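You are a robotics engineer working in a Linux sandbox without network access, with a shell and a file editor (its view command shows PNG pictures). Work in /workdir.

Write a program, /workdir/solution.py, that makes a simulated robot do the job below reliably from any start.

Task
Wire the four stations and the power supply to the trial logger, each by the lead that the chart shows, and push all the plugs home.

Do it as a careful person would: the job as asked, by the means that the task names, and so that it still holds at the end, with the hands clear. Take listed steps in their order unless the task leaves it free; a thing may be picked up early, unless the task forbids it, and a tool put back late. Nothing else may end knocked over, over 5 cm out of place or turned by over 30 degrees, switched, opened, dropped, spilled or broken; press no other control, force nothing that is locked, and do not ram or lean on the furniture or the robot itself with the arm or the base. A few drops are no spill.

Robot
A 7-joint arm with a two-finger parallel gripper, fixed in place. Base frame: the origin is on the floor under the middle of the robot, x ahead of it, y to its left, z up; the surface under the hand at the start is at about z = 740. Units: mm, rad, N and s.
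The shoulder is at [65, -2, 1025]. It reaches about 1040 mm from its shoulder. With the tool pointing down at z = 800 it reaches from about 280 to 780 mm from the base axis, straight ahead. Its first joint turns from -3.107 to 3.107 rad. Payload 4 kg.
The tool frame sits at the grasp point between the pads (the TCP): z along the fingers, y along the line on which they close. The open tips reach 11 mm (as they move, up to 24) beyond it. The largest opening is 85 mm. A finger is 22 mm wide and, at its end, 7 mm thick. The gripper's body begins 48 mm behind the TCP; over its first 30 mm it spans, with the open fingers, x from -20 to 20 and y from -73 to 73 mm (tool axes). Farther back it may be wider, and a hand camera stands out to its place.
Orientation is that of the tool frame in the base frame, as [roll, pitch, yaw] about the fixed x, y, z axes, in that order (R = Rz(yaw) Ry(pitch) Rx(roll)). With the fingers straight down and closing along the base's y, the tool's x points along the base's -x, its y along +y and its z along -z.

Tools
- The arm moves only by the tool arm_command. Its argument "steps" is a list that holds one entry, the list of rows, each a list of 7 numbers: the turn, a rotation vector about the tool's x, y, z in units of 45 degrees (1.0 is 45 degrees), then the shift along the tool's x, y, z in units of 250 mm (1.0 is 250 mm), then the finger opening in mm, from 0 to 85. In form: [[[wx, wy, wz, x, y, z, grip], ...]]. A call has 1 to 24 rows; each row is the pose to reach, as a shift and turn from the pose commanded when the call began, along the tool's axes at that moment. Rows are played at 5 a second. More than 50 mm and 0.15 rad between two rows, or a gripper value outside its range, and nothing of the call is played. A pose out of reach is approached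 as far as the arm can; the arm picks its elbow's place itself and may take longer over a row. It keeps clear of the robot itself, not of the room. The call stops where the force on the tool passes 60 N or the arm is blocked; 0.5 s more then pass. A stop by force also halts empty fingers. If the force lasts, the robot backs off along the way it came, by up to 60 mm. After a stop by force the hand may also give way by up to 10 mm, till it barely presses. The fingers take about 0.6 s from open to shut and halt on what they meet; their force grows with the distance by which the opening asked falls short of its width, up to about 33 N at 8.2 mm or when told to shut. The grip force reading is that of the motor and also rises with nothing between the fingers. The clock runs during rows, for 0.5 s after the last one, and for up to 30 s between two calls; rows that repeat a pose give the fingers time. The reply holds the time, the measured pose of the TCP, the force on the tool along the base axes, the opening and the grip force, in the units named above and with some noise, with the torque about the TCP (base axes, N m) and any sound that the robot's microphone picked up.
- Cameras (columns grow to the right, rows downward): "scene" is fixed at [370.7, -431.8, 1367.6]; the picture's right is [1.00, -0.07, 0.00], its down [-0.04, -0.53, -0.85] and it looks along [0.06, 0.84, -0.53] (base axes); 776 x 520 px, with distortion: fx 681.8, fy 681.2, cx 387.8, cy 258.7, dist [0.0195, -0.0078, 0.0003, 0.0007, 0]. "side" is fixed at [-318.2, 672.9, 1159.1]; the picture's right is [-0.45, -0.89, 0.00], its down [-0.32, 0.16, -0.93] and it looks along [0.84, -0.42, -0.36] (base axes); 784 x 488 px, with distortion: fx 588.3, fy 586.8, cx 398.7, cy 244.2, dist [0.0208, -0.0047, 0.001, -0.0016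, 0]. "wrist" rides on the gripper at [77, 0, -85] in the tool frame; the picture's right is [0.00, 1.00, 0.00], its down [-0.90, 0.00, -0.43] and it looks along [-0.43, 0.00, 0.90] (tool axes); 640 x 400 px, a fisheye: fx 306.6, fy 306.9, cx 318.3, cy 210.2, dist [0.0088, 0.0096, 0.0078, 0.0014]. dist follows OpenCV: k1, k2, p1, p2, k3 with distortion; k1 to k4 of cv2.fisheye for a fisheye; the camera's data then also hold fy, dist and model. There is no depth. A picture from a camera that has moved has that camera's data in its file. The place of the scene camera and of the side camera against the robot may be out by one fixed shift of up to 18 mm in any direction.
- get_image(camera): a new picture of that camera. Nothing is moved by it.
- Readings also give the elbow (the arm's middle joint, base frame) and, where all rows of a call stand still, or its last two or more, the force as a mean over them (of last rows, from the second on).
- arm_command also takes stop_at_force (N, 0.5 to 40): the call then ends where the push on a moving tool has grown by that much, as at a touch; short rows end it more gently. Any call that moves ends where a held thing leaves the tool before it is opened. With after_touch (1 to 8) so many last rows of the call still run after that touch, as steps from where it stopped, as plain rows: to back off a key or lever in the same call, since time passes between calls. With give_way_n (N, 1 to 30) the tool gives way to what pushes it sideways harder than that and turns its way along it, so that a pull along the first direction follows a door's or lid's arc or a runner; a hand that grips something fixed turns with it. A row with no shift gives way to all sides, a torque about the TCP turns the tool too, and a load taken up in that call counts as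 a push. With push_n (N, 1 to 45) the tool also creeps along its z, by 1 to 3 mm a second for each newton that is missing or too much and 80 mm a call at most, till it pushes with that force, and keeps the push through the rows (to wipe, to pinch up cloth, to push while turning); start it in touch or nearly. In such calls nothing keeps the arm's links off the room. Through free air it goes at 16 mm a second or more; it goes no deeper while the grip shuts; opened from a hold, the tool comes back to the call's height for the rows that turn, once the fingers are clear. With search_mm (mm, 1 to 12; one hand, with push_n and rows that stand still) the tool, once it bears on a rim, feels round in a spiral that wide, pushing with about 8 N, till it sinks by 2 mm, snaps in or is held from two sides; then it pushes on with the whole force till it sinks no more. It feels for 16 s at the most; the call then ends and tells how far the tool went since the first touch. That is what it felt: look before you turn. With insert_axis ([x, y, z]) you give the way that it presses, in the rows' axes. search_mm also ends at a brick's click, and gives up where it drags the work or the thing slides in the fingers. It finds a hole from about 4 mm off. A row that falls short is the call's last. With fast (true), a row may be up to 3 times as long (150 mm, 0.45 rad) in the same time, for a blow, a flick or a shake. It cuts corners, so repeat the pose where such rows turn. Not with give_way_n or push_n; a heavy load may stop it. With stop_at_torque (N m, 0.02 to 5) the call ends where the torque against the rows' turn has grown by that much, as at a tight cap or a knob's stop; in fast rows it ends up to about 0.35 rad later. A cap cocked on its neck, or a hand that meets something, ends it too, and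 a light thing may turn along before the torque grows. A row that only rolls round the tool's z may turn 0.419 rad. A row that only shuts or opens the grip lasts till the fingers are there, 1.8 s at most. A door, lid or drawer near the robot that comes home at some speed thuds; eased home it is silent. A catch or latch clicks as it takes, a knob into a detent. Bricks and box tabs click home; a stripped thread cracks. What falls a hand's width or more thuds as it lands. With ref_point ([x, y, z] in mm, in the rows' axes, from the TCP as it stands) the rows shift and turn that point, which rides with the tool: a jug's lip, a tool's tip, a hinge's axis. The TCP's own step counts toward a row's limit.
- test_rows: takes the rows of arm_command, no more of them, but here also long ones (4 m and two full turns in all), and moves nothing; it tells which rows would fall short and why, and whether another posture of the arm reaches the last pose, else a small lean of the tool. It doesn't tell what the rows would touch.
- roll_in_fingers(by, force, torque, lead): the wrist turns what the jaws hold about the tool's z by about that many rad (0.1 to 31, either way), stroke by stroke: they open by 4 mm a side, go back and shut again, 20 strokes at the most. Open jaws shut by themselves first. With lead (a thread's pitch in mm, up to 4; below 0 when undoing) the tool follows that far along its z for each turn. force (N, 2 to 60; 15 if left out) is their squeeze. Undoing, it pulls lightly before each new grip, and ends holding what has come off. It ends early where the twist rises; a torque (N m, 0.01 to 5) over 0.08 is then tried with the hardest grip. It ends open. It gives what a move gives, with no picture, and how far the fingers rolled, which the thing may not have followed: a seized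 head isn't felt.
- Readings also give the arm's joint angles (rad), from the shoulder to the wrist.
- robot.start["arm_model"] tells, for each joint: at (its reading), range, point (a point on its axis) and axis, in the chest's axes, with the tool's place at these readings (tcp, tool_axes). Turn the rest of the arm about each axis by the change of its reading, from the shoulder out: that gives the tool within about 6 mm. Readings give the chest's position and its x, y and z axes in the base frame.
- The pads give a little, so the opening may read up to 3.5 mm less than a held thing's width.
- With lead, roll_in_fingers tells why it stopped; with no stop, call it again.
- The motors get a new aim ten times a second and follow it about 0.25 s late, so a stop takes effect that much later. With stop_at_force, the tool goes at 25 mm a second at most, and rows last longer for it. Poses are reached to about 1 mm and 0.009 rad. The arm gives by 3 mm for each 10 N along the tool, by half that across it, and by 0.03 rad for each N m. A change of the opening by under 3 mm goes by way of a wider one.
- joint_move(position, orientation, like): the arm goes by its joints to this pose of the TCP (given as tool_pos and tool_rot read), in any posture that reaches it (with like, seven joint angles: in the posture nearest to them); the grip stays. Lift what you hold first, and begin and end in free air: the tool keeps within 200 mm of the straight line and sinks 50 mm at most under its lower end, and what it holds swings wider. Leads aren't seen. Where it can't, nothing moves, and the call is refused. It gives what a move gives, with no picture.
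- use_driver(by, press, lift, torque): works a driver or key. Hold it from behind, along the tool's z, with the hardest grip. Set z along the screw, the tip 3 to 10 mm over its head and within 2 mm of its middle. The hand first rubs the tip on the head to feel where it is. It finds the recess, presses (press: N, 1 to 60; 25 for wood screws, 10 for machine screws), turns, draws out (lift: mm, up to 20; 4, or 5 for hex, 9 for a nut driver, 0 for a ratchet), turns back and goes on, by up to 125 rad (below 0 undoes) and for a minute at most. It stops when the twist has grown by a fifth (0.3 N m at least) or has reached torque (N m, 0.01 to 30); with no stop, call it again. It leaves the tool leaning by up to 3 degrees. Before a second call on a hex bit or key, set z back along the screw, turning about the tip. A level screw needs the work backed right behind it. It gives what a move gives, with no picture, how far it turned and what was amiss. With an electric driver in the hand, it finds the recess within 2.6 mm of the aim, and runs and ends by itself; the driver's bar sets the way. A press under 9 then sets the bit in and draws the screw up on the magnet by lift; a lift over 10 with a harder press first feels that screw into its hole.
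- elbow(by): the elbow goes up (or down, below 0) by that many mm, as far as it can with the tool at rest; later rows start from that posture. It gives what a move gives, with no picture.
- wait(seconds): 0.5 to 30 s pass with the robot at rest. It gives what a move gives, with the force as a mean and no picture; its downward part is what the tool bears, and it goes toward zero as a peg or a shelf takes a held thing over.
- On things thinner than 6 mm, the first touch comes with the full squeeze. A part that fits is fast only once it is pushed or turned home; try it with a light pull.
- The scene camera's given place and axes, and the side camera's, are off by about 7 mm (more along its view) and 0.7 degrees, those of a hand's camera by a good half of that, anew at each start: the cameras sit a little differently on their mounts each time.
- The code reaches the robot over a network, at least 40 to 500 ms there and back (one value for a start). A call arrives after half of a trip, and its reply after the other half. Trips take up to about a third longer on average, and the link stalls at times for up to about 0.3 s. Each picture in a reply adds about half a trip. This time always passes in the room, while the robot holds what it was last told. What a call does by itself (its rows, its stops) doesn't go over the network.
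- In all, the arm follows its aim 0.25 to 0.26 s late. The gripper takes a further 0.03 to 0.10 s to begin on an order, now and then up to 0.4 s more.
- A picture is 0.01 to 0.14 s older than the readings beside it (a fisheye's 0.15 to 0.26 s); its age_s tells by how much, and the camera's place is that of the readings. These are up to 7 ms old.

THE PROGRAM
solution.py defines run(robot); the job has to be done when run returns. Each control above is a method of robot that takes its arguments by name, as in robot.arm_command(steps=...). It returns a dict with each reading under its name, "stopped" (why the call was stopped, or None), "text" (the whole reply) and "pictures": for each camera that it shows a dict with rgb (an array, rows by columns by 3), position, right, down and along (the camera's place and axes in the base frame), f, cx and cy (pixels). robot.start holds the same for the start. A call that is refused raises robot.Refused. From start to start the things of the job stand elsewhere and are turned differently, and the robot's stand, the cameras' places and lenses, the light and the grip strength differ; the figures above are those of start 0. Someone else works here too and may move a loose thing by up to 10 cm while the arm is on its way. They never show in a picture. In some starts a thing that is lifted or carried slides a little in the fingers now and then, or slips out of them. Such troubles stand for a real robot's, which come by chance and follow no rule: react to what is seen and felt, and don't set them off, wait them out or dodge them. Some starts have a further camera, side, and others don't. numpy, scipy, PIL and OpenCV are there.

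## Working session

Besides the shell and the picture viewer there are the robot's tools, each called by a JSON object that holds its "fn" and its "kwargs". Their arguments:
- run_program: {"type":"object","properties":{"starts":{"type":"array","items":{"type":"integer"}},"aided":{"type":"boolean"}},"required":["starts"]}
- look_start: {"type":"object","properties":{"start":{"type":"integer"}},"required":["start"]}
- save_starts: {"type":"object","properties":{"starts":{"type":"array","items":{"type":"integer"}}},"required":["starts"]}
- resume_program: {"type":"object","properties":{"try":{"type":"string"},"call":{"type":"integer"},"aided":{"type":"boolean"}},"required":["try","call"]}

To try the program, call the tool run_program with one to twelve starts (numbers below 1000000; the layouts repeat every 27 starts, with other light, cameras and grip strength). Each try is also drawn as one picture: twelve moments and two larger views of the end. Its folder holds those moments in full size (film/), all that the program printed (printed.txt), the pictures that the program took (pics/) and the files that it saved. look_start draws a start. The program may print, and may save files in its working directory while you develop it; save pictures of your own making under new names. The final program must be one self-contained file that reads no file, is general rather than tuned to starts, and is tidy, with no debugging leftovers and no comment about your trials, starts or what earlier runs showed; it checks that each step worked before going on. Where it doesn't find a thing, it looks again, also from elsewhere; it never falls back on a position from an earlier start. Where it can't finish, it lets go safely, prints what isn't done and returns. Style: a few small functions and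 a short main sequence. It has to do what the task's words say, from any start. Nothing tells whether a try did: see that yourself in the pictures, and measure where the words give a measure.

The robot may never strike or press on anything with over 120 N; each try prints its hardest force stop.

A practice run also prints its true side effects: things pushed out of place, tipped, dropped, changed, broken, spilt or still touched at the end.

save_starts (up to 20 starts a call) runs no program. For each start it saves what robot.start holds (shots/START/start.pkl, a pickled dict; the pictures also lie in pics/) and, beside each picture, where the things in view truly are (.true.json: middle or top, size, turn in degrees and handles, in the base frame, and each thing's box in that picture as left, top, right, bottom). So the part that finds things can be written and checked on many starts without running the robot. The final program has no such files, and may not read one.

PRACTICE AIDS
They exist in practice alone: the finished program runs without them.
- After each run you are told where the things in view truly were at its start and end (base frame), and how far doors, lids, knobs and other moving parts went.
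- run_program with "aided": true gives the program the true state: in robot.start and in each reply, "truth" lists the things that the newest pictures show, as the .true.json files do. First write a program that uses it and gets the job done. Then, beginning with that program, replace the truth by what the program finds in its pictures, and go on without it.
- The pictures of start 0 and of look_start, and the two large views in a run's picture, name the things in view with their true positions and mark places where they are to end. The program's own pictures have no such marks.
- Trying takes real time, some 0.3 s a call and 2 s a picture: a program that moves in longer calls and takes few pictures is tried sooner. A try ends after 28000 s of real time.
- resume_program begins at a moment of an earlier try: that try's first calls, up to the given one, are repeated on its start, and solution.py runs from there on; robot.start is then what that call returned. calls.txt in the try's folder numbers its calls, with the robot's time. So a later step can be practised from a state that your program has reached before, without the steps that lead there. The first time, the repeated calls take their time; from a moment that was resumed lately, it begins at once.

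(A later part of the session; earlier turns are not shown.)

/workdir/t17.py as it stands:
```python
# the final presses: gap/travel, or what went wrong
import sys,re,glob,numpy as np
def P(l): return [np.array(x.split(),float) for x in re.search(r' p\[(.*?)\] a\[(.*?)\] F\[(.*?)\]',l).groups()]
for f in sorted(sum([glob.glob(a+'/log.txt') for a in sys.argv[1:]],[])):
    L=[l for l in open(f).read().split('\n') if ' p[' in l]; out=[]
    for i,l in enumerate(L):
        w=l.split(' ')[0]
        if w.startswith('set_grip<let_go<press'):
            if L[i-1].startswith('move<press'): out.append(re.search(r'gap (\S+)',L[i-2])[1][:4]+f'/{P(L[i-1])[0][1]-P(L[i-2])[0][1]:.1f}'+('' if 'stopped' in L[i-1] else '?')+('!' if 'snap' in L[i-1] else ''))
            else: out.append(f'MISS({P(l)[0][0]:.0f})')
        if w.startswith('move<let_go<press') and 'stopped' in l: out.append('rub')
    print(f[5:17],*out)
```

{"fn": "run_program", "kwargs": {"starts": [398,425,380,382,387,388,392,393,394,396,397,399], "aided": false}}

```text
start 398: the program ran to its end; ended at 1139 s after 446 calls; force stops 0; side effects: none; picture: runs/024_start398/film.png
truly, at the start (base frame, mm): red lead middle [296.0, 458.0, 744.0]; red plug middle [419.0, 365.0, 747.0], turned -118.0 degrees; red plug middle [444.0, 391.0, 747.0], turned -119.0 degrees; yellow lead middle [312.0, 602.0, 742.0]; yellow plug middle [409.0, 476.0, 747.0], turned -136.0 degrees; yellow plug middle [435.0, 501.0, 747.0], turned -136.0 degrees; green lead middle [324.0, 460.0, 745.0]; green plug middle [357.0, 311.0, 747.0], turned -154.0 degrees; green plug middle [404.0, 317.0, 747.0], turned -145.0 degrees; blue lead middle [671.0, 84.0, 742.0]; blue plug middle [540.0, 155.0, 746.0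], turned 54.0 degrees; blue plug middle [561.0, 184.0, 746.0], turned 54.0 degrees; white lead middle [716.0, 142.0, 742.0]; white plug middle [617.0, 253.0, 747.0], turned 35.0 degrees; white plug middle [647.0, 273.0, 747.0], turned 35.0 degrees
truly, at the end (base frame, mm): red lead middle [290.0, 440.0, 756.0]; red plug middle [456.0, 428.0, 780.0], turned -45.0 degrees; red plug middle [344.0, 634.0, 780.0], turned -45.0 degrees; yellow lead middle [329.0, 395.0, 757.0]; yellow plug middle [484.0, 400.0, 780.0], turned -46.0 degrees; yellow plug middle [415.0, 564.0, 780.0], turned -45.0 degrees; green lead middle [501.0, 233.0, 758.0]; green plug middle [702.0, 277.0, 780.0], turned -45.0 degrees; green plug middle [513.0, 371.0, 780.0], turned -45.0 degrees; blue lead middle [580.0, 163.0, 758.0]; blue plug middle [534.0, 335.0, 780.0], turned -45.0 degrees; blue plug middle [765.0, 199.0, 780.0], turned -45.0 degrees; white lead middle [621.0, 128.0, 758.0]; white plug middle [562.0, 307.0, 780.0], turned -45.0 degrees; white plug middle [835.0, 129.0, 780.0], turned -46.0 degrees; wiring chart middle [657.0, 657.0, 873.0], turned -50.0 degrees
All ten plugs are home.

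start 425: the program ran to its end; ended at 1744 s after 604 calls; force stops 0; side effects: none; picture: runs/024_start425/film.png
truly, at the start (base frame, mm): red lead middle [296.0, 458.0, 744.0]; red plug middle [419.0, 365.0, 747.0], turned -118.0 degrees; red plug middle [444.0, 391.0, 747.0], turned -119.0 degrees; yellow lead middle [312.0, 602.0, 742.0]; yellow plug middle [409.0, 476.0, 747.0], turned -136.0 degrees; yellow plug middle [435.0, 501.0, 747.0], turned -136.0 degrees; green lead middle [324.0, 460.0, 745.0]; green plug middle [357.0, 311.0, 747.0], turned -154.0 degrees; green plug middle [404.0, 317.0, 747.0], turned -145.0 degrees; blue lead middle [671.0, 84.0, 742.0]; blue plug middle [540.0, 155.0, 746.0], turned 54.0 degrees; blue plug middle [561.0, 184.0, 746.0], turned 54.0 degrees; white lead middle [716.0, 142.0, 742.0]; white plug middle [617.0, 253.0, 747.0], turned 35.0 degrees; white plug middle [647.0, 273.0, 747.0], turned 35.0 degrees
truly, at the end (base frame, mm): red lead middle [375.0, 463.0, 767.0]; red plug middle [344.0, 634.0, 780.0], turned 135.0 degrees; red plug middle [454.0, 425.0, 780.0], turned -59.0 degrees; yellow lead middle [392.0, 423.0, 764.0]; yellow plug middle [415.0, 564.0, 780.0], turned -46.0 degrees; yellow plug middle [484.0, 399.0, 780.0], turned -45.0 degrees; green lead middle [508.0, 352.0, 776.0]; green plug middle [701.0, 277.0, 780.0], turned -46.0 degrees; green plug middle [513.0, 371.0, 780.0], turned -45.0 degrees; blue lead middle [582.0, 162.0, 756.0]; blue plug middle [533.0, 334.0, 778.0], turned -43.0 degrees; blue plug middle [765.0, 199.0, 780.0], turned -45.0 degrees; white lead middle [622.0, 129.0, 756.0]; white plug middle [562.0, 307.0, 779.0], turned -44.0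 degrees; white plug middle [836.0, 128.0, 780.0], turned -44.0 degrees; wiring chart middle [657.0, 657.0, 873.0], turned -50.0 degrees
NOT DONE: no plug is seen home in CH 1, CH 3, DATA

start 380: the program ran to its end; ended at 874 s after 368 calls; force stops 0; side effects: none; picture: runs/024_start380/film.png
truly, at the start (base frame, mm): red lead middle [368.0, 348.0, 742.0]; red plug middle [480.0, 236.0, 747.0], turned -129.0 degrees; red plug middle [502.0, 264.0, 747.0], turned -129.0 degrees; yellow lead middle [307.0, 492.0, 742.0]; yellow plug middle [419.0, 380.0, 747.0], turned -129.0 degrees; yellow plug middle [442.0, 408.0, 747.0], turned -129.0 degrees; green lead middle [282.0, 292.0, 742.0]; green plug middle [404.0, 189.0, 747.0], turned -124.0 degrees; green plug middle [424.0, 219.0, 747.0], turned -124.0 degrees; blue lead middle [642.0, -14.0, 742.0]; blue plug middle [519.0, 69.0, 746.0], turned 49.0 degrees; blue plug middle [543.0, 96.0, 746.0], turned 49.0 degrees; white lead middle [700.0, 75.0, 742.0]; white plug middle [567.0, 141.0, 747.0], turned 57.0 degrees; white plug middle [587.0, 171.0, 747.0], turned 57.0 degrees
truly, at the end (base frame, mm): red lead middle [337.0, 352.0, 756.0]; red plug middle [380.0, 528.0, 780.0], turned -45.0 degrees; red plug middle [491.0, 322.0, 780.0], turned -45.0 degrees; yellow lead middle [365.0, 289.0, 756.0]; yellow plug middle [520.0, 293.0, 780.0], turned -45.0 degrees; yellow plug middle [450.0, 458.0, 780.0], turned -45.0 degrees; green lead middle [558.0, 99.0, 758.0]; green plug middle [737.0, 171.0, 780.0], turned -45.0 degrees; green plug middle [548.0, 265.0, 780.0], turned -44.0 degrees; blue lead middle [608.0, 60.0, 759.0]; blue plug middle [569.0, 229.0, 780.0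], turned -45.0 degrees; blue plug middle [800.0, 93.0, 781.0], turned -45.0 degrees; white lead middle [662.0, 22.0, 757.0]; white plug middle [597.0, 201.0, 780.0], turned -45.0 degrees; white plug middle [871.0, 22.0, 780.0], turned -45.0 degrees; wiring chart middle [747.0, 521.0, 873.0], turned -49.0 degrees
All ten plugs are home.

start 382: the program ran to its end; ended at 1032 s after 363 calls; force stops 0; side effects: none; picture: runs/024_start382/film.png
truly, at the start (base frame, mm): red lead middle [221.0, 450.0, 743.0]; red plug middle [316.0, 322.0, 747.0], turned -137.0 degrees; red plug middle [341.0, 348.0, 747.0], turned -136.0 degrees; yellow lead middle [188.0, 546.0, 743.0]; yellow plug middle [298.0, 434.0, 747.0], turned -129.0 degrees; yellow plug middle [322.0, 461.0, 747.0], turned -128.0 degrees; green lead middle [178.0, 391.0, 742.0]; green plug middle [265.0, 257.0, 747.0], turned -141.0 degrees; green plug middle [293.0, 280.0, 747.0], turned -141.0 degrees; blue lead middle [514.0, 58.0, 742.0]; blue plug middle [388.0, 136.0, 746.0], turned 61.0 degrees; blue plug middle [413.0, 166.0, 746.0], turned 50.0 degrees; white lead middle [624.0, 57.0, 742.0]; white plug middle [533.0, 174.0, 747.0], turned 29.0 degrees; white plug middle [566.0, 194.0, 747.0], turned 31.0 degrees
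truly, at the end (base frame, mm): red lead middle [251.0, 356.0, 759.0]; red plug middle [386.0, 357.0, 780.0], turned -44.0 degrees; red plug middle [274.0, 563.0, 780.0], turned -45.0 degrees; yellow lead middle [250.0, 366.0, 757.0]; yellow plug middle [414.0, 329.0, 780.0], turned -45.0 degrees; yellow plug middle [344.0, 493.0, 780.0], turned -45.0 degrees; green lead middle [451.0, 135.0, 758.0]; green plug middle [631.0, 206.0, 780.0], turned -45.0 degrees; green plug middle [442.0, 300.0, 780.0], turned -45.0 degrees; blue lead middle [526.0, 125.0, 767.0]; blue plug middle [463.0, 265.0, 780.0], turned -45.0 degrees; blue plug middle [694.0, 128.0, 780.0], turned -45.0 degrees; white lead middle [557.0, 57.0, 755.0]; white plug middle [491.0, 236.0, 780.0], turned -44.0 degrees; white plug middle [765.0, 58.0, 780.0], turned -44.0 degrees; wiring chart middle [638.0, 565.0, 873.0], turned -61.0 degrees
All ten plugs are home.

start 387: the program ran to its end; ended at 1738 s after 828 calls; force stops 0; side effects: none; picture: runs/024_start387/film.png
truly, at the start (base frame, mm): red lead middle [367.0, 379.0, 742.0]; red plug middle [462.0, 255.0, 747.0], turned -144.0 degrees; red plug middle [491.0, 277.0, 747.0], turned -144.0 degrees; yellow lead middle [327.0, 500.0, 742.0]; yellow plug middle [429.0, 378.0, 747.0], turned -133.0 degrees; yellow plug middle [454.0, 404.0, 747.0], turned -133.0 degrees; green lead middle [270.0, 328.0, 742.0]; green plug middle [373.0, 206.0, 747.0], turned -134.0 degrees; green plug middle [398.0, 232.0, 747.0], turned -134.0 degrees; blue lead middle [643.0, 28.0, 742.0]; blue plug middle [509.0, 92.0, 746.0], turned 57.0 degrees; blue plug middle [528.0, 122.0, 746.0], turned 57.0 degrees; white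 lead middle [748.0, 38.0, 742.0]; white plug middle [650.0, 150.0, 747.0], turned 34.0 degrees; white plug middle [680.0, 170.0, 747.0], turned 34.0 degrees
truly, at the end (base frame, mm): red lead middle [337.0, 354.0, 755.0]; red plug middle [380.0, 528.0, 780.0], turned -45.0 degrees; red plug middle [491.0, 322.0, 780.0], turned -45.0 degrees; yellow lead middle [366.0, 289.0, 754.0]; yellow plug middle [520.0, 293.0, 780.0], turned -45.0 degrees; yellow plug middle [450.0, 457.0, 780.0], turned -45.0 degrees; green lead middle [424.0, 137.0, 637.0]; green plug middle [409.0, 111.0, 371.0], turned 176.0 degrees; green plug middle [548.0, 265.0, 780.0], turned -45.0 degrees; blue lead middle [657.0, 90.0, 771.0]; blue plug middle [569.0, 229.0, 780.0], turned -45.0 degrees; blue plug middle [800.0, 93.0, 780.0], turned -45.0 degrees; white lead middle [688.0, 35.0, 768.0]; white plug middle [597.0, 201.0, 780.0], turned -45.0 degrees; white plug middle [871.0, 22.0, 780.0], turned -45.0 degrees; wiring chart middle [769.0, 543.0, 873.0], turned -51.0 degrees
NOT DONE: no plug is seen home in FORCE

start 388: the program ran to its end; ended at 901 s after 375 calls; force stops 0; side effects: none; picture: runs/024_start388/film.png
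truly, at the start (base frame, mm): red lead middle [352.0, 444.0, 742.0]; red plug middle [466.0, 332.0, 747.0], turned -128.0 degrees; red plug middle [488.0, 361.0, 747.0], turned -128.0 degrees; yellow lead middle [325.0, 576.0, 742.0]; yellow plug middle [422.0, 450.0, 747.0], turned -136.0 degrees; yellow plug middle [448.0, 475.0, 747.0], turned -136.0 degrees; green lead middle [298.0, 362.0, 742.0]; green plug middle [411.0, 250.0, 747.0], turned -128.0 degrees; green plug middle [433.0, 279.0, 747.0], turned -128.0 degrees; blue lead middle [616.0, 40.0, 742.0]; blue plug middle [513.0, 147.0, 746.0], turned 37.0 degrees; blue plug middle [541.0, 168.0, 746.0], turned 37.0 degrees; white lead middle [755.0, 105.0, 742.0]; white plug middle [651.0, 210.0, 747.0], turned 38.0 degrees; white plug middle [679.0, 232.0, 747.0], turned 38.0 degrees
truly, at the end (base frame, mm): red lead middle [336.0, 423.0, 756.0]; red plug middle [380.0, 599.0, 780.0], turned -45.0 degrees; red plug middle [491.0, 393.0, 780.0], turned -46.0 degrees; yellow lead middle [365.0, 358.0, 756.0]; yellow plug middle [520.0, 364.0, 780.0], turned -45.0 degrees; yellow plug middle [450.0, 528.0, 780.0], turned -45.0 degrees; green lead middle [557.0, 170.0, 758.0]; green plug middle [737.0, 242.0, 780.0], turned -45.0 degrees; green plug middle [548.0, 336.0, 780.0], turned -45.0 degrees; blue lead middle [608.0, 130.0, 759.0]; blue plug middle [569.0, 300.0, 780.0], turned -45.0 degrees; blue plug middle [800.0, 163.0, 781.0], turned -45.0 degrees; white lead middle [661.0, 92.0, 757.0]; white plug middle [597.0, 272.0, 780.0], turned -45.0 degrees; white plug middle [871.0, 93.0, 780.0], turned -44.0 degrees; wiring chart middle [803.0, 564.0, 873.0], turned -59.0 degrees
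All ten plugs are home.

start 392: the program ran to its end; ended at 907 s after 360 calls; force stops 0; side effects: none; picture: runs/024_start392/film.png
truly, at the start (base frame, mm): red lead middle [292.0, 418.0, 744.0]; red plug middle [418.0, 301.0, 747.0], turned -134.0 degrees; red plug middle [413.0, 348.0, 747.0], turned -138.0 degrees; yellow lead middle [250.0, 533.0, 742.0]; yellow plug middle [369.0, 431.0, 747.0], turned -121.0 degrees; yellow plug middle [391.0, 458.0, 747.0], turned -121.0 degrees; green lead middle [279.0, 372.0, 742.0]; green plug middle [364.0, 237.0, 747.0], turned -141.0 degrees; green plug middle [392.0, 260.0, 747.0], turned -141.0 degrees; blue lead middle [540.0, 81.0, 743.0]; blue plug middle [415.0, 171.0, 746.0], turned 49.0 degrees; blue plug middle [448.0, 191.0, 746.0], turned 45.0 degrees; white lead middle [632.0, 58.0, 743.0]; white plug middle [545.0, 167.0, 747.0], turned 28.0 degrees; white plug middle [564.0, 198.0, 747.0], turned 33.0 degrees
truly, at the end (base frame, mm): red lead middle [286.0, 375.0, 756.0]; red plug middle [456.0, 357.0, 780.0], turned -45.0 degrees; red plug middle [344.0, 564.0, 780.0], turned -45.0 degrees; yellow lead middle [330.0, 322.0, 757.0]; yellow plug middle [484.0, 329.0, 780.0], turned -45.0 degrees; yellow plug middle [415.0, 493.0, 780.0], turned -45.0 degrees; green lead middle [523.0, 134.0, 759.0]; green plug middle [701.0, 207.0, 780.0], turned -45.0 degrees; green plug middle [513.0, 301.0, 780.0], turned -45.0 degrees; blue lead middle [609.0, 125.0, 767.0]; blue plug middle [534.0, 265.0, 780.0], turned -45.0 degrees; blue plug middle [765.0, 128.0, 780.0], turned -46.0 degrees; white lead middle [633.0, 56.0, 759.0]; white plug middle [562.0, 237.0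, 780.0], turned -45.0 degrees; white plug middle [836.0, 58.0, 780.0], turned -45.0 degrees; wiring chart middle [721.0, 587.0, 873.0], turned -49.0 degrees
All ten plugs are home.

start 393: the program ran to its end; ended at 957 s after 384 calls; force stops 0; side effects: none; picture: runs/024_start393/film.png
truly, at the start (base frame, mm): red lead middle [288.0, 376.0, 743.0]; red plug middle [389.0, 252.0, 747.0], turned -137.0 degrees; red plug middle [412.0, 279.0, 747.0], turned -135.0 degrees; yellow lead middle [282.0, 521.0, 742.0]; yellow plug middle [352.0, 384.0, 747.0], turned -157.0 degrees; yellow plug middle [385.0, 398.0, 747.0], turned -157.0 degrees; green lead middle [282.0, 329.0, 743.0]; green plug middle [350.0, 184.0, 747.0], turned -149.0 degrees; green plug middle [381.0, 205.0, 747.0], turned -146.0 degrees; blue lead middle [511.0, -21.0, 741.0]; blue plug middle [423.0, 99.0, 746.0], turned 29.0 degrees; blue plug middle [455.0, 117.0, 746.0], turned 29.0 degrees; white lead middle [607.0, 87.0, 742.0]; white plug middle [482.0, 167.0, 747.0], turned 50.0 degrees; white plug middle [506.0, 195.0, 747.0], turned 50.0 degrees
truly, at the end (base frame, mm): red lead middle [263.0, 349.0, 756.0]; red plug middle [309.0, 528.0, 780.0], turned -45.0 degrees; red plug middle [421.0, 322.0, 780.0], turned -45.0 degrees; yellow lead middle [301.0, 280.0, 756.0]; yellow plug middle [449.0, 293.0, 780.0], turned -45.0 degrees; yellow plug middle [380.0, 457.0, 780.0], turned -45.0 degrees; green lead middle [464.0, 126.0, 757.0]; green plug middle [666.0, 171.0, 780.0], turned -45.0 degrees; green plug middle [477.0, 265.0, 780.0], turned -45.0 degrees; blue lead middle [536.0, 60.0, 757.0]; blue plug middle [498.0, 229.0, 780.0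], turned -45.0 degrees; blue plug middle [729.0, 93.0, 780.0], turned -45.0 degrees; white lead middle [643.0, 46.0, 760.0]; white plug middle [800.0, 22.0, 780.0], turned -45.0 degrees; white plug middle [527.0, 201.0, 780.0], turned -44.0 degrees; two-way radio middle [435.0, 930.0, 832.0], turned -35.0 degrees
All ten plugs are home.

start 394: the program ran to its end; ended at 932 s after 363 calls; force stops 0; side effects: none; picture: runs/024_start394/film.png
truly, at the start (base frame, mm): red lead middle [240.0, 438.0, 742.0]; red plug middle [334.0, 310.0, 747.0], turned -138.0 degrees; red plug middle [360.0, 334.0, 747.0], turned -138.0 degrees; yellow lead middle [235.0, 567.0, 742.0]; yellow plug middle [310.0, 427.0, 747.0], turned -145.0 degrees; yellow plug middle [340.0, 448.0, 747.0], turned -145.0 degrees; green lead middle [197.0, 374.0, 742.0]; green plug middle [289.0, 244.0, 747.0], turned -138.0 degrees; green plug middle [316.0, 268.0, 747.0], turned -138.0 degrees; blue lead middle [439.0, 69.0, 742.0]; blue plug middle [345.0, 184.0, 746.0], turned 32.0 degrees; blue plug middle [376.0, 203.0, 746.0], turned 32.0 degrees; white lead middle [613.0, 130.0, 742.0]; white plug middle [476.0, 171.0, 747.0], turned 79.0 degrees; white plug middle [483.0, 206.0, 747.0], turned 79.0 degrees; wiring chart middle [580.0, 609.0, 873.0], turned -51.0 degrees
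truly, at the end (base frame, mm): red lead middle [230.0, 386.0, 756.0]; red plug middle [274.0, 563.0, 780.0], turned -45.0 degrees; red plug middle [385.0, 357.0, 780.0], turned -45.0 degrees; yellow lead middle [259.0, 324.0, 755.0]; yellow plug middle [414.0, 329.0, 780.0], turned -45.0 degrees; yellow plug middle [344.0, 493.0, 780.0], turned -45.0 degrees; green lead middle [451.0, 135.0, 758.0]; green plug middle [631.0, 206.0, 780.0], turned -45.0 degrees; green plug middle [442.0, 301.0, 780.0], turned -45.0 degrees; blue lead middle [560.0, 125.0, 765.0]; blue plug middle [463.0, 265.0, 780.0], turned -45.0 degrees; blue plug middle [694.0, 128.0, 779.0], turned -45.0 degrees; white lead middle [609.0, 89.0, 760.0]; white plug middle [765.0, 57.0, 781.0], turned -44.0 degrees; white plug middle [491.0, 237.0, 780.0], turned -45.0 degrees; wiring chart middle [580.0, 609.0, 873.0], turned -51.0 degrees
All ten plugs are home.

start 396: the program ran to its end; ended at 1007 s after 378 calls; force stops 0; side effects: none; picture: runs/024_start396/film.png
truly, at the start (base frame, mm): red lead middle [227.0, 502.0, 742.0]; red plug middle [330.0, 381.0, 747.0], turned -133.0 degrees; red plug middle [355.0, 408.0, 747.0], turned -133.0 degrees; yellow lead middle [242.0, 592.0, 742.0]; yellow plug middle [352.0, 477.0, 747.0], turned -129.0 degrees; yellow plug middle [375.0, 505.0, 747.0], turned -129.0 degrees; green lead middle [192.0, 425.0, 742.0]; green plug middle [294.0, 304.0, 747.0], turned -133.0 degrees; green plug middle [319.0, 330.0, 747.0], turned -133.0 degrees; blue lead middle [546.0, 85.0, 742.0]; blue plug middle [426.0, 174.0, 746.0], turned 46.0 degrees; blue plug middle [451.0, 200.0, 746.0], turned 46.0 degrees; white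 lead middle [557.0, 194.0, 742.0]; white plug middle [443.0, 290.0, 747.0], turned 43.0 degrees; white plug middle [470.0, 315.0, 747.0], turned 43.0 degrees
truly, at the end (base frame, mm): red lead middle [250.0, 410.0, 756.0]; red plug middle [421.0, 393.0, 780.0], turned -45.0 degrees; red plug middle [309.0, 599.0, 780.0], turned -45.0 degrees; yellow lead middle [295.0, 358.0, 757.0]; yellow plug middle [449.0, 364.0, 780.0], turned -45.0 degrees; yellow plug middle [380.0, 528.0, 780.0], turned -45.0 degrees; green lead middle [486.0, 170.0, 758.0]; green plug middle [666.0, 242.0, 780.0], turned -45.0 degrees; green plug middle [477.0, 336.0, 780.0], turned -45.0 degrees; blue lead middle [556.0, 133.0, 761.0]; blue plug middle [729.0, 164.0, 780.0], turned -45.0 degrees; blue plug middle [498.0, 300.0, 780.0], turned -45.0 degrees; white lead middle [582.0, 109.0, 758.0]; white plug middle [527.0, 272.0, 779.0], turned -45.0 degrees; white plug middle [800.0, 93.0, 780.0], turned -45.0 degrees; wiring chart middle [604.0, 645.0, 873.0], turned -52.0 degrees
All ten plugs are home.

start 397: the program ran to its end; ended at 1077 s after 423 calls; force stops 0; side effects: none; picture: runs/024_start397/film.png
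truly, at the start (base frame, mm): red lead middle [276.0, 544.0, 742.0]; red plug middle [370.0, 415.0, 747.0], turned -138.0 degrees; red plug middle [396.0, 440.0, 747.0], turned -138.0 degrees; yellow lead middle [390.0, 479.0, 744.0]; yellow plug middle [462.0, 342.0, 747.0], turned -115.0 degrees; yellow plug middle [477.0, 375.0, 747.0], turned -115.0 degrees; green lead middle [196.0, 475.0, 742.0]; green plug middle [310.0, 363.0, 747.0], turned -128.0 degrees; green plug middle [332.0, 391.0, 747.0], turned -128.0 degrees; blue lead middle [625.0, 105.0, 744.0]; blue plug middle [489.0, 179.0, 746.0], turned 57.0 degrees; blue plug middle [519.0, 197.0, 747.0], turned 61.0 degrees; white lead middle [590.0, 97.0, 743.0]; white plug middle [554.0, 240.0, 747.0], turned 13.0 degrees; white plug middle [591.0, 246.0, 747.0], turned 13.0 degrees
truly, at the end (base frame, mm): red lead middle [297.0, 456.0, 756.0]; red plug middle [344.0, 634.0, 780.0], turned -45.0 degrees; red plug middle [456.0, 428.0, 780.0], turned -45.0 degrees; yellow lead middle [338.0, 422.0, 770.0]; yellow plug middle [415.0, 563.0, 780.0], turned -45.0 degrees; yellow plug middle [484.0, 399.0, 780.0], turned -45.0 degrees; green lead middle [522.0, 205.0, 757.0]; green plug middle [701.0, 277.0, 780.0], turned -45.0 degrees; green plug middle [513.0, 371.0, 780.0], turned -45.0 degrees; blue lead middle [644.0, 188.0, 765.0]; blue plug middle [533.0, 336.0, 780.0], turned -45.0 degrees; blue plug middle [765.0, 199.0, 780.0], turned -46.0 degrees; white lead middle [623.0, 134.0, 758.0]; white plug middle [562.0, 307.0, 780.0], turned -45.0 degrees; white plug middle [836.0, 129.0, 780.0], turned -45.0 degrees; wiring chart middle [785.0, 602.0, 873.0], turned -28.0 degrees
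All ten plugs are home.

start 399: the program ran to its end; ended at 1062 s after 414 calls; force stops 0; side effects: none; picture: runs/024_start399/film.png
truly, at the start (base frame, mm): red lead middle [319.0, 406.0, 743.0]; red plug middle [421.0, 287.0, 747.0], turned -134.0 degrees; red plug middle [449.0, 310.0, 747.0], turned -131.0 degrees; yellow lead middle [446.0, 468.0, 742.0]; yellow plug middle [577.0, 426.0, 747.0], turned -131.0 degrees; yellow plug middle [600.0, 454.0, 747.0], turned -131.0 degrees; green lead middle [229.0, 454.0, 743.0]; green plug middle [305.0, 311.0, 747.0], turned -146.0 degrees; green plug middle [317.0, 328.0, 747.0], turned -154.0 degrees; blue lead middle [661.0, 38.0, 742.0]; blue plug middle [518.0, 79.0, 746.0], turned 67.0 degrees; blue plug middle [532.0, 113.0, 746.0], turned 67.0 degrees; white lead middle [733.0, 81.0, 742.0]; white plug middle [609.0, 163.0, 747.0], turned 50.0 degrees; white plug middle [632.0, 190.0, 747.0], turned 50.0 degrees
truly, at the end (base frame, mm): red lead middle [287.0, 372.0, 755.0]; red plug middle [456.0, 357.0, 780.0], turned -45.0 degrees; red plug middle [344.0, 563.0, 780.0], turned -45.0 degrees; yellow lead middle [345.0, 340.0, 760.0]; yellow plug middle [484.0, 329.0, 780.0], turned -45.0 degrees; yellow plug middle [415.0, 493.0, 780.0], turned -45.0 degrees; green lead middle [519.0, 138.0, 758.0]; green plug middle [701.0, 206.0, 780.0], turned -45.0 degrees; green plug middle [513.0, 301.0, 780.0], turned -45.0 degrees; blue lead middle [584.0, 108.0, 759.0]; blue plug middle [765.0, 128.0, 780.0], turned -45.0 degrees; blue plug middle [534.0, 264.0, 780.0], turned -44.0 degrees; white lead middle [624.0, 59.0, 757.0]; white plug middle [562.0, 237.0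, 780.0], turned -45.0 degrees; white plug middle [836.0, 57.0, 780.0], turned -44.0 degrees; wiring chart middle [753.0, 557.0, 873.0], turned -54.0 degrees
All ten plugs are home.
```

```bash
cd /workdir; python3 sm.py runs/024* | sed 's/OUT [A-Z 0-9]* -[0-9.]* #[0-9]* //g' | cut -c1-260; python3 t17.py 'runs/024*'
```

```text
== 024_start380 wP[15,13] wl[15,-7] bl[15,7] 
   194s bR #22(57,-39,119,0.74) G2,0 L97 => blue brought into the open bR[8,0] gF[15,-7] rT[15,-7] gl[15,7] rl[15,-7] yl[15,-7] 
   614s yR #44(-136,70,69,0.86) G2,0 L73 => yellow brought into the open yR[15,-13] 
    => All tens are home. 874s
== 024_start382 wP[8,0] wl[15,7] bl[15,-7] bR[15,-7] gF[15,-7] gl[15,-7] rT[15,7] rl[15,7] 
   578s yl #37(-200,1,31,0.85) G8,0 L33 => yellow brought into the open yR[15,7] yl[2,0] 
    => All tens are home. 1030s
== 024_start387 wl[15,7] wP[15,7] bl[15,7] bR[15,-7] gl[15,7] rT[15,-7] rl[15,-13] yl[15,7] 
   532s gF #48(-15,-210,-104,0.45) G2,0 L43 => green lead is caught on something 
   604s yR #57(-137,72,67,0.82) G10,0 L49 => yellow brought into the open yR[15,7] 
   963s gF #93(-9,-208,-101,0.5) G2,0 L43 => green lead is caught on something 
   1043s gF #102(-6,-209,-101,0.5) G2,0 L37 => green lead is caught on something 
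   1114s gF #111(-3,-209,-101,0.5) G2,0 L43 => green lead is caught on something 
    => NOT DONE: no is seen home in FORCE 1738s
== 024_start388 wP[15,7] wl[15,7] bl[15,7] 
   221s bR #23(64,-41,123,0.78) G2,0 L103 => blue brought into the open bR[15,-7] gF[15,-7] gl[15,7] rT[15,-7] rl[15,-13] yl[15,-7] 
   610s yR #45(-143,70,71,0.84) G10,0 L43 => yellow brought into the open yR[15,7] 
    => All tens are home. 900s
== 024_start392 wP[15,-7] wl[15,-7] bl[15,7] bR[15,-7] gF[15,-7] 
   361s gl #28(10,-42,116,0.9) G2,0 L49 => green brought into the open gl[15,7] rT rl[15,-7] yl[15,-7] yR[15,7] 
    => All tens are home. 905s
== 024_start393 wP[15,-7] wl[8,19] bl[15,7] bR[15,7] gF[15,-7] gl[8,0] rl[15,-13] rT yl[15,-7] 
   594s yR #41(-144,68,60,0.84) G2,0 L43 => yellow brought into the open yR[8,0] 
    => All tens are home. 956s
== 024_start394 wP[15,7] wl[2,13] bl[15,7] bR[8,0] gF[15,-7] gl[8,0] rT[8,0] rl[15,-7] yl[15,-7] 
   557s yR #41(-140,69,71,0.82) G10,0 L49 => yellow brought into the open yR[15,-7] 
    => All tens are home. 931s
== 024_start396 wl[15,7] bR[15,7] bl[15,7] 
   231s wP #23(9,-25,177,0.8) G2,0 L109 => white brought into the open wP[15,7] gF[15,-7] gl[15,7] rT[15,7] rl[15,-7] yl[15,-7] yR[15,7] 
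    => All tens are home. 1006s
== 024_start397 wP[15,-7] bl[15,7] bR[15,-7] 
   227s wl #22(63,-24,142,0.64) G29,0 L11 => white is not rightly in the fingers (gap 3.8 mm) 
   258s wl #25(64,-24,145,0.6) G2,0 L103 => white brought into the open wl[22,7] gF[15,-7] rT[15,-7] yR[15,-7] gl[15,-7] rl[15,-7] 
   652s yl #47(-40,-29,16,0.8) G10,0 L102 => yellow brought into the open 
   729s yl #51(-42,-44,71,0.86) G10,0 L43 => yellow brought into the open yl[15,-7] 
    => All tens are home. 1076s
== 024_start398 wP[15,7] wl[8,0] bR[15,-7] 
   217s bl #22(174,-139,-24,0.59) G15,0 => fingers did not get down beside the lead 
   250s bl #25(174,-139,-26,0.55) G15,-7 => fingers did not get down beside the lead gF[15,-7] 
   365s bl #32(171,-137,170,0.58) G15,0 => fingers did not get down beside the lead gl[15,7] 
   488s bl #38(174,-138,-180,0.73) G2,0 L73 => blue brought into the open bl[15,-7] 
   630s rT #45(-44,-42,122,0.65) G8,-19 => red brought into the open rT[15,-7] rl[15,-7] yl[15,-7] yR[15,13] 
    => All tens are home. 1138s
== 024_start399 wP[15,7] 
   109s bl #16(160,-157,-158,0.88) G15,7 => blue lead slipped out of the fingers bR wl[22,7] 
   268s bl #25(143,-124,-175,0.77) G2,0 L79 => blue brought into the open bl[15,-7] gF[8,-19] gl[15,-7] rT[15,7] 
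   596s rl #43(58,-57,48,0.63) G2,0 L43 => red brought into the open rl[15,-7] yR[8,0] yl[2,7] 
    => All tens are home. 1061s
== 024_start425 wP[15,7] wl bR[15,-7] 
   254s bl #22(192,-134,-176,0.63) G2,0 L49 => blue brought into the open bl[8,0] gF[15,-7] gl[15,7] 
   535s rT #35(-43,-42,121,0.69) G8,-19 => fingers did not get down beside the lead yR[15,-7] 
   635s rT #42(-45,-41,121,0.69) G10,0 L49 => fingers did not get down beside the lead 
   683s rl => red is not where it was seen 
   715s rT #51(-27,-43,106,0.72) G2,0 L145 => red brought into the open 
   842s yl #60(-156,31,5,0.85) G15,0 L32 => yellow brought into the open yl[15,7] rT[15,7] 
   1123s rl #85(-60,-207,-84,0.51) G2,0 L43 => red brought into the open rl[15,-7] OUT DATA inf #93 OUT CH 3 2.3694137 #93 OUT DATA inf #94 OUT CH 3 2.8749902 #94 OUT DATA inf #95 OUT CH 3 2.8825022 #95 OUT CH 1 2.8825022 #95 OUT CH 3 3.8802866 #96 OUT CH 1 2.
    => NOT DONE: no is seen home in CH 1, CH 3, DATA 1744s
024_start380 13.7/0.2 14.1/0.2 14.2/0.2 14.1/0.7 14.3/0.2 17.3/0.3 13.9/0.0 13.9/0.3 17.3/1.3 14.1/0.4
024_start382 14.2/0.4 14.2/0.2 13.9/0.3 14.0/0.2 13.9/0.4 16.8/1.4 14.1/1.0 13.8/0.2 17.6/1.0 14.6/0.1
024_start387 14.1/0.5 14.2/0.5 14.4/1.7 14.1/0.7 13.9/1.0 17.3/2.0 14.0/1.8 17.5/1.9 14.3/0.4 13.7/0.4 14.0/0.6 14.2/0.7 13.8/0.3 14.1/1.9 17.0/1.0 14.2/1.0 17.4/1.5 14.0/0.5 14.1/0.8 14.0/1.4 14.1/0.5 13.8/0.5 13.8/1.1 17.5/1.2 14.5/0.9 16.8/0.7 14.0/0.3 14.1/1.6 13.9/1.8 14.1/1.4 14.0/0.8 13.9/1.5 17.3/0.8 14.0/0.8 17.2/0.7 14.0/0.5
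024_start388 14.5/0.3 14.3/0.3 14.5/0.2 14.4/0.3 14.0/0.1 17.2/1.2 14.1/0.3 13.9/0.4 17.2/1.1 14.6/0.3
024_start392 14.1/0.2 14.0/0.1 14.0/0.1 14.2/0.2 13.9/0.3 16.9/1.3 14.0/0.2 14.0/0.2 17.0/2.2 13.9/0.2
024_start393 13.6/0.2 14.3/0.3 13.8/0.4 14.1/0.2 14.1/0.3 17.4/1.9 14.7/1.5 14.4/0.5 17.2/2.0 14.2/0.1
024_start394 14.0/0.2 13.7/0.3 13.9/0.3 14.1/0.3 13.8/0.3 17.2/0.6 14.4/1.1 14.0/0.3 17.0/1.1 14.5/0.5
024_start396 14.1/0.4 14.1/0.3 14.0/0.3 14.1/0.3 14.0/0.1 17.3/0.8 14.3/1.0 14.0/0.2 17.0/0.3 14.1/0.5
024_start397 13.9/0.3 14.0/0.3 13.9/0.2 13.9/0.1 13.9/0.2 16.7/0.8 14.0/0.2 14.0/0.2 17.0/1.9 14.1/1.7
024_start398 13.8/0.3 14.0/0.1 13.9/0.3 14.0/0.2 13.7/0.2 17.1/0.5 14.2/1.4 14.1/0.3 16.6/1.7 14.0/1.8
024_start399 14.6/0.5 14.0/0.3 14.4/0.2 14.0/0.3 14.2/0.0 17.1/1.1 13.8/0.3 14.6/0.4 16.8/1.6 14.4/0.9
024_start425 13.9/0.1 14.3/0.0 13.8/0.5 MISS(-39) MISS(2) MISS(42) MISS(83) 14.0/0.3 16.8/0.4 14.3/0.4 14.2/0.6 MISS(42) 14.6/0.0 MISS(2) MISS(42)
```

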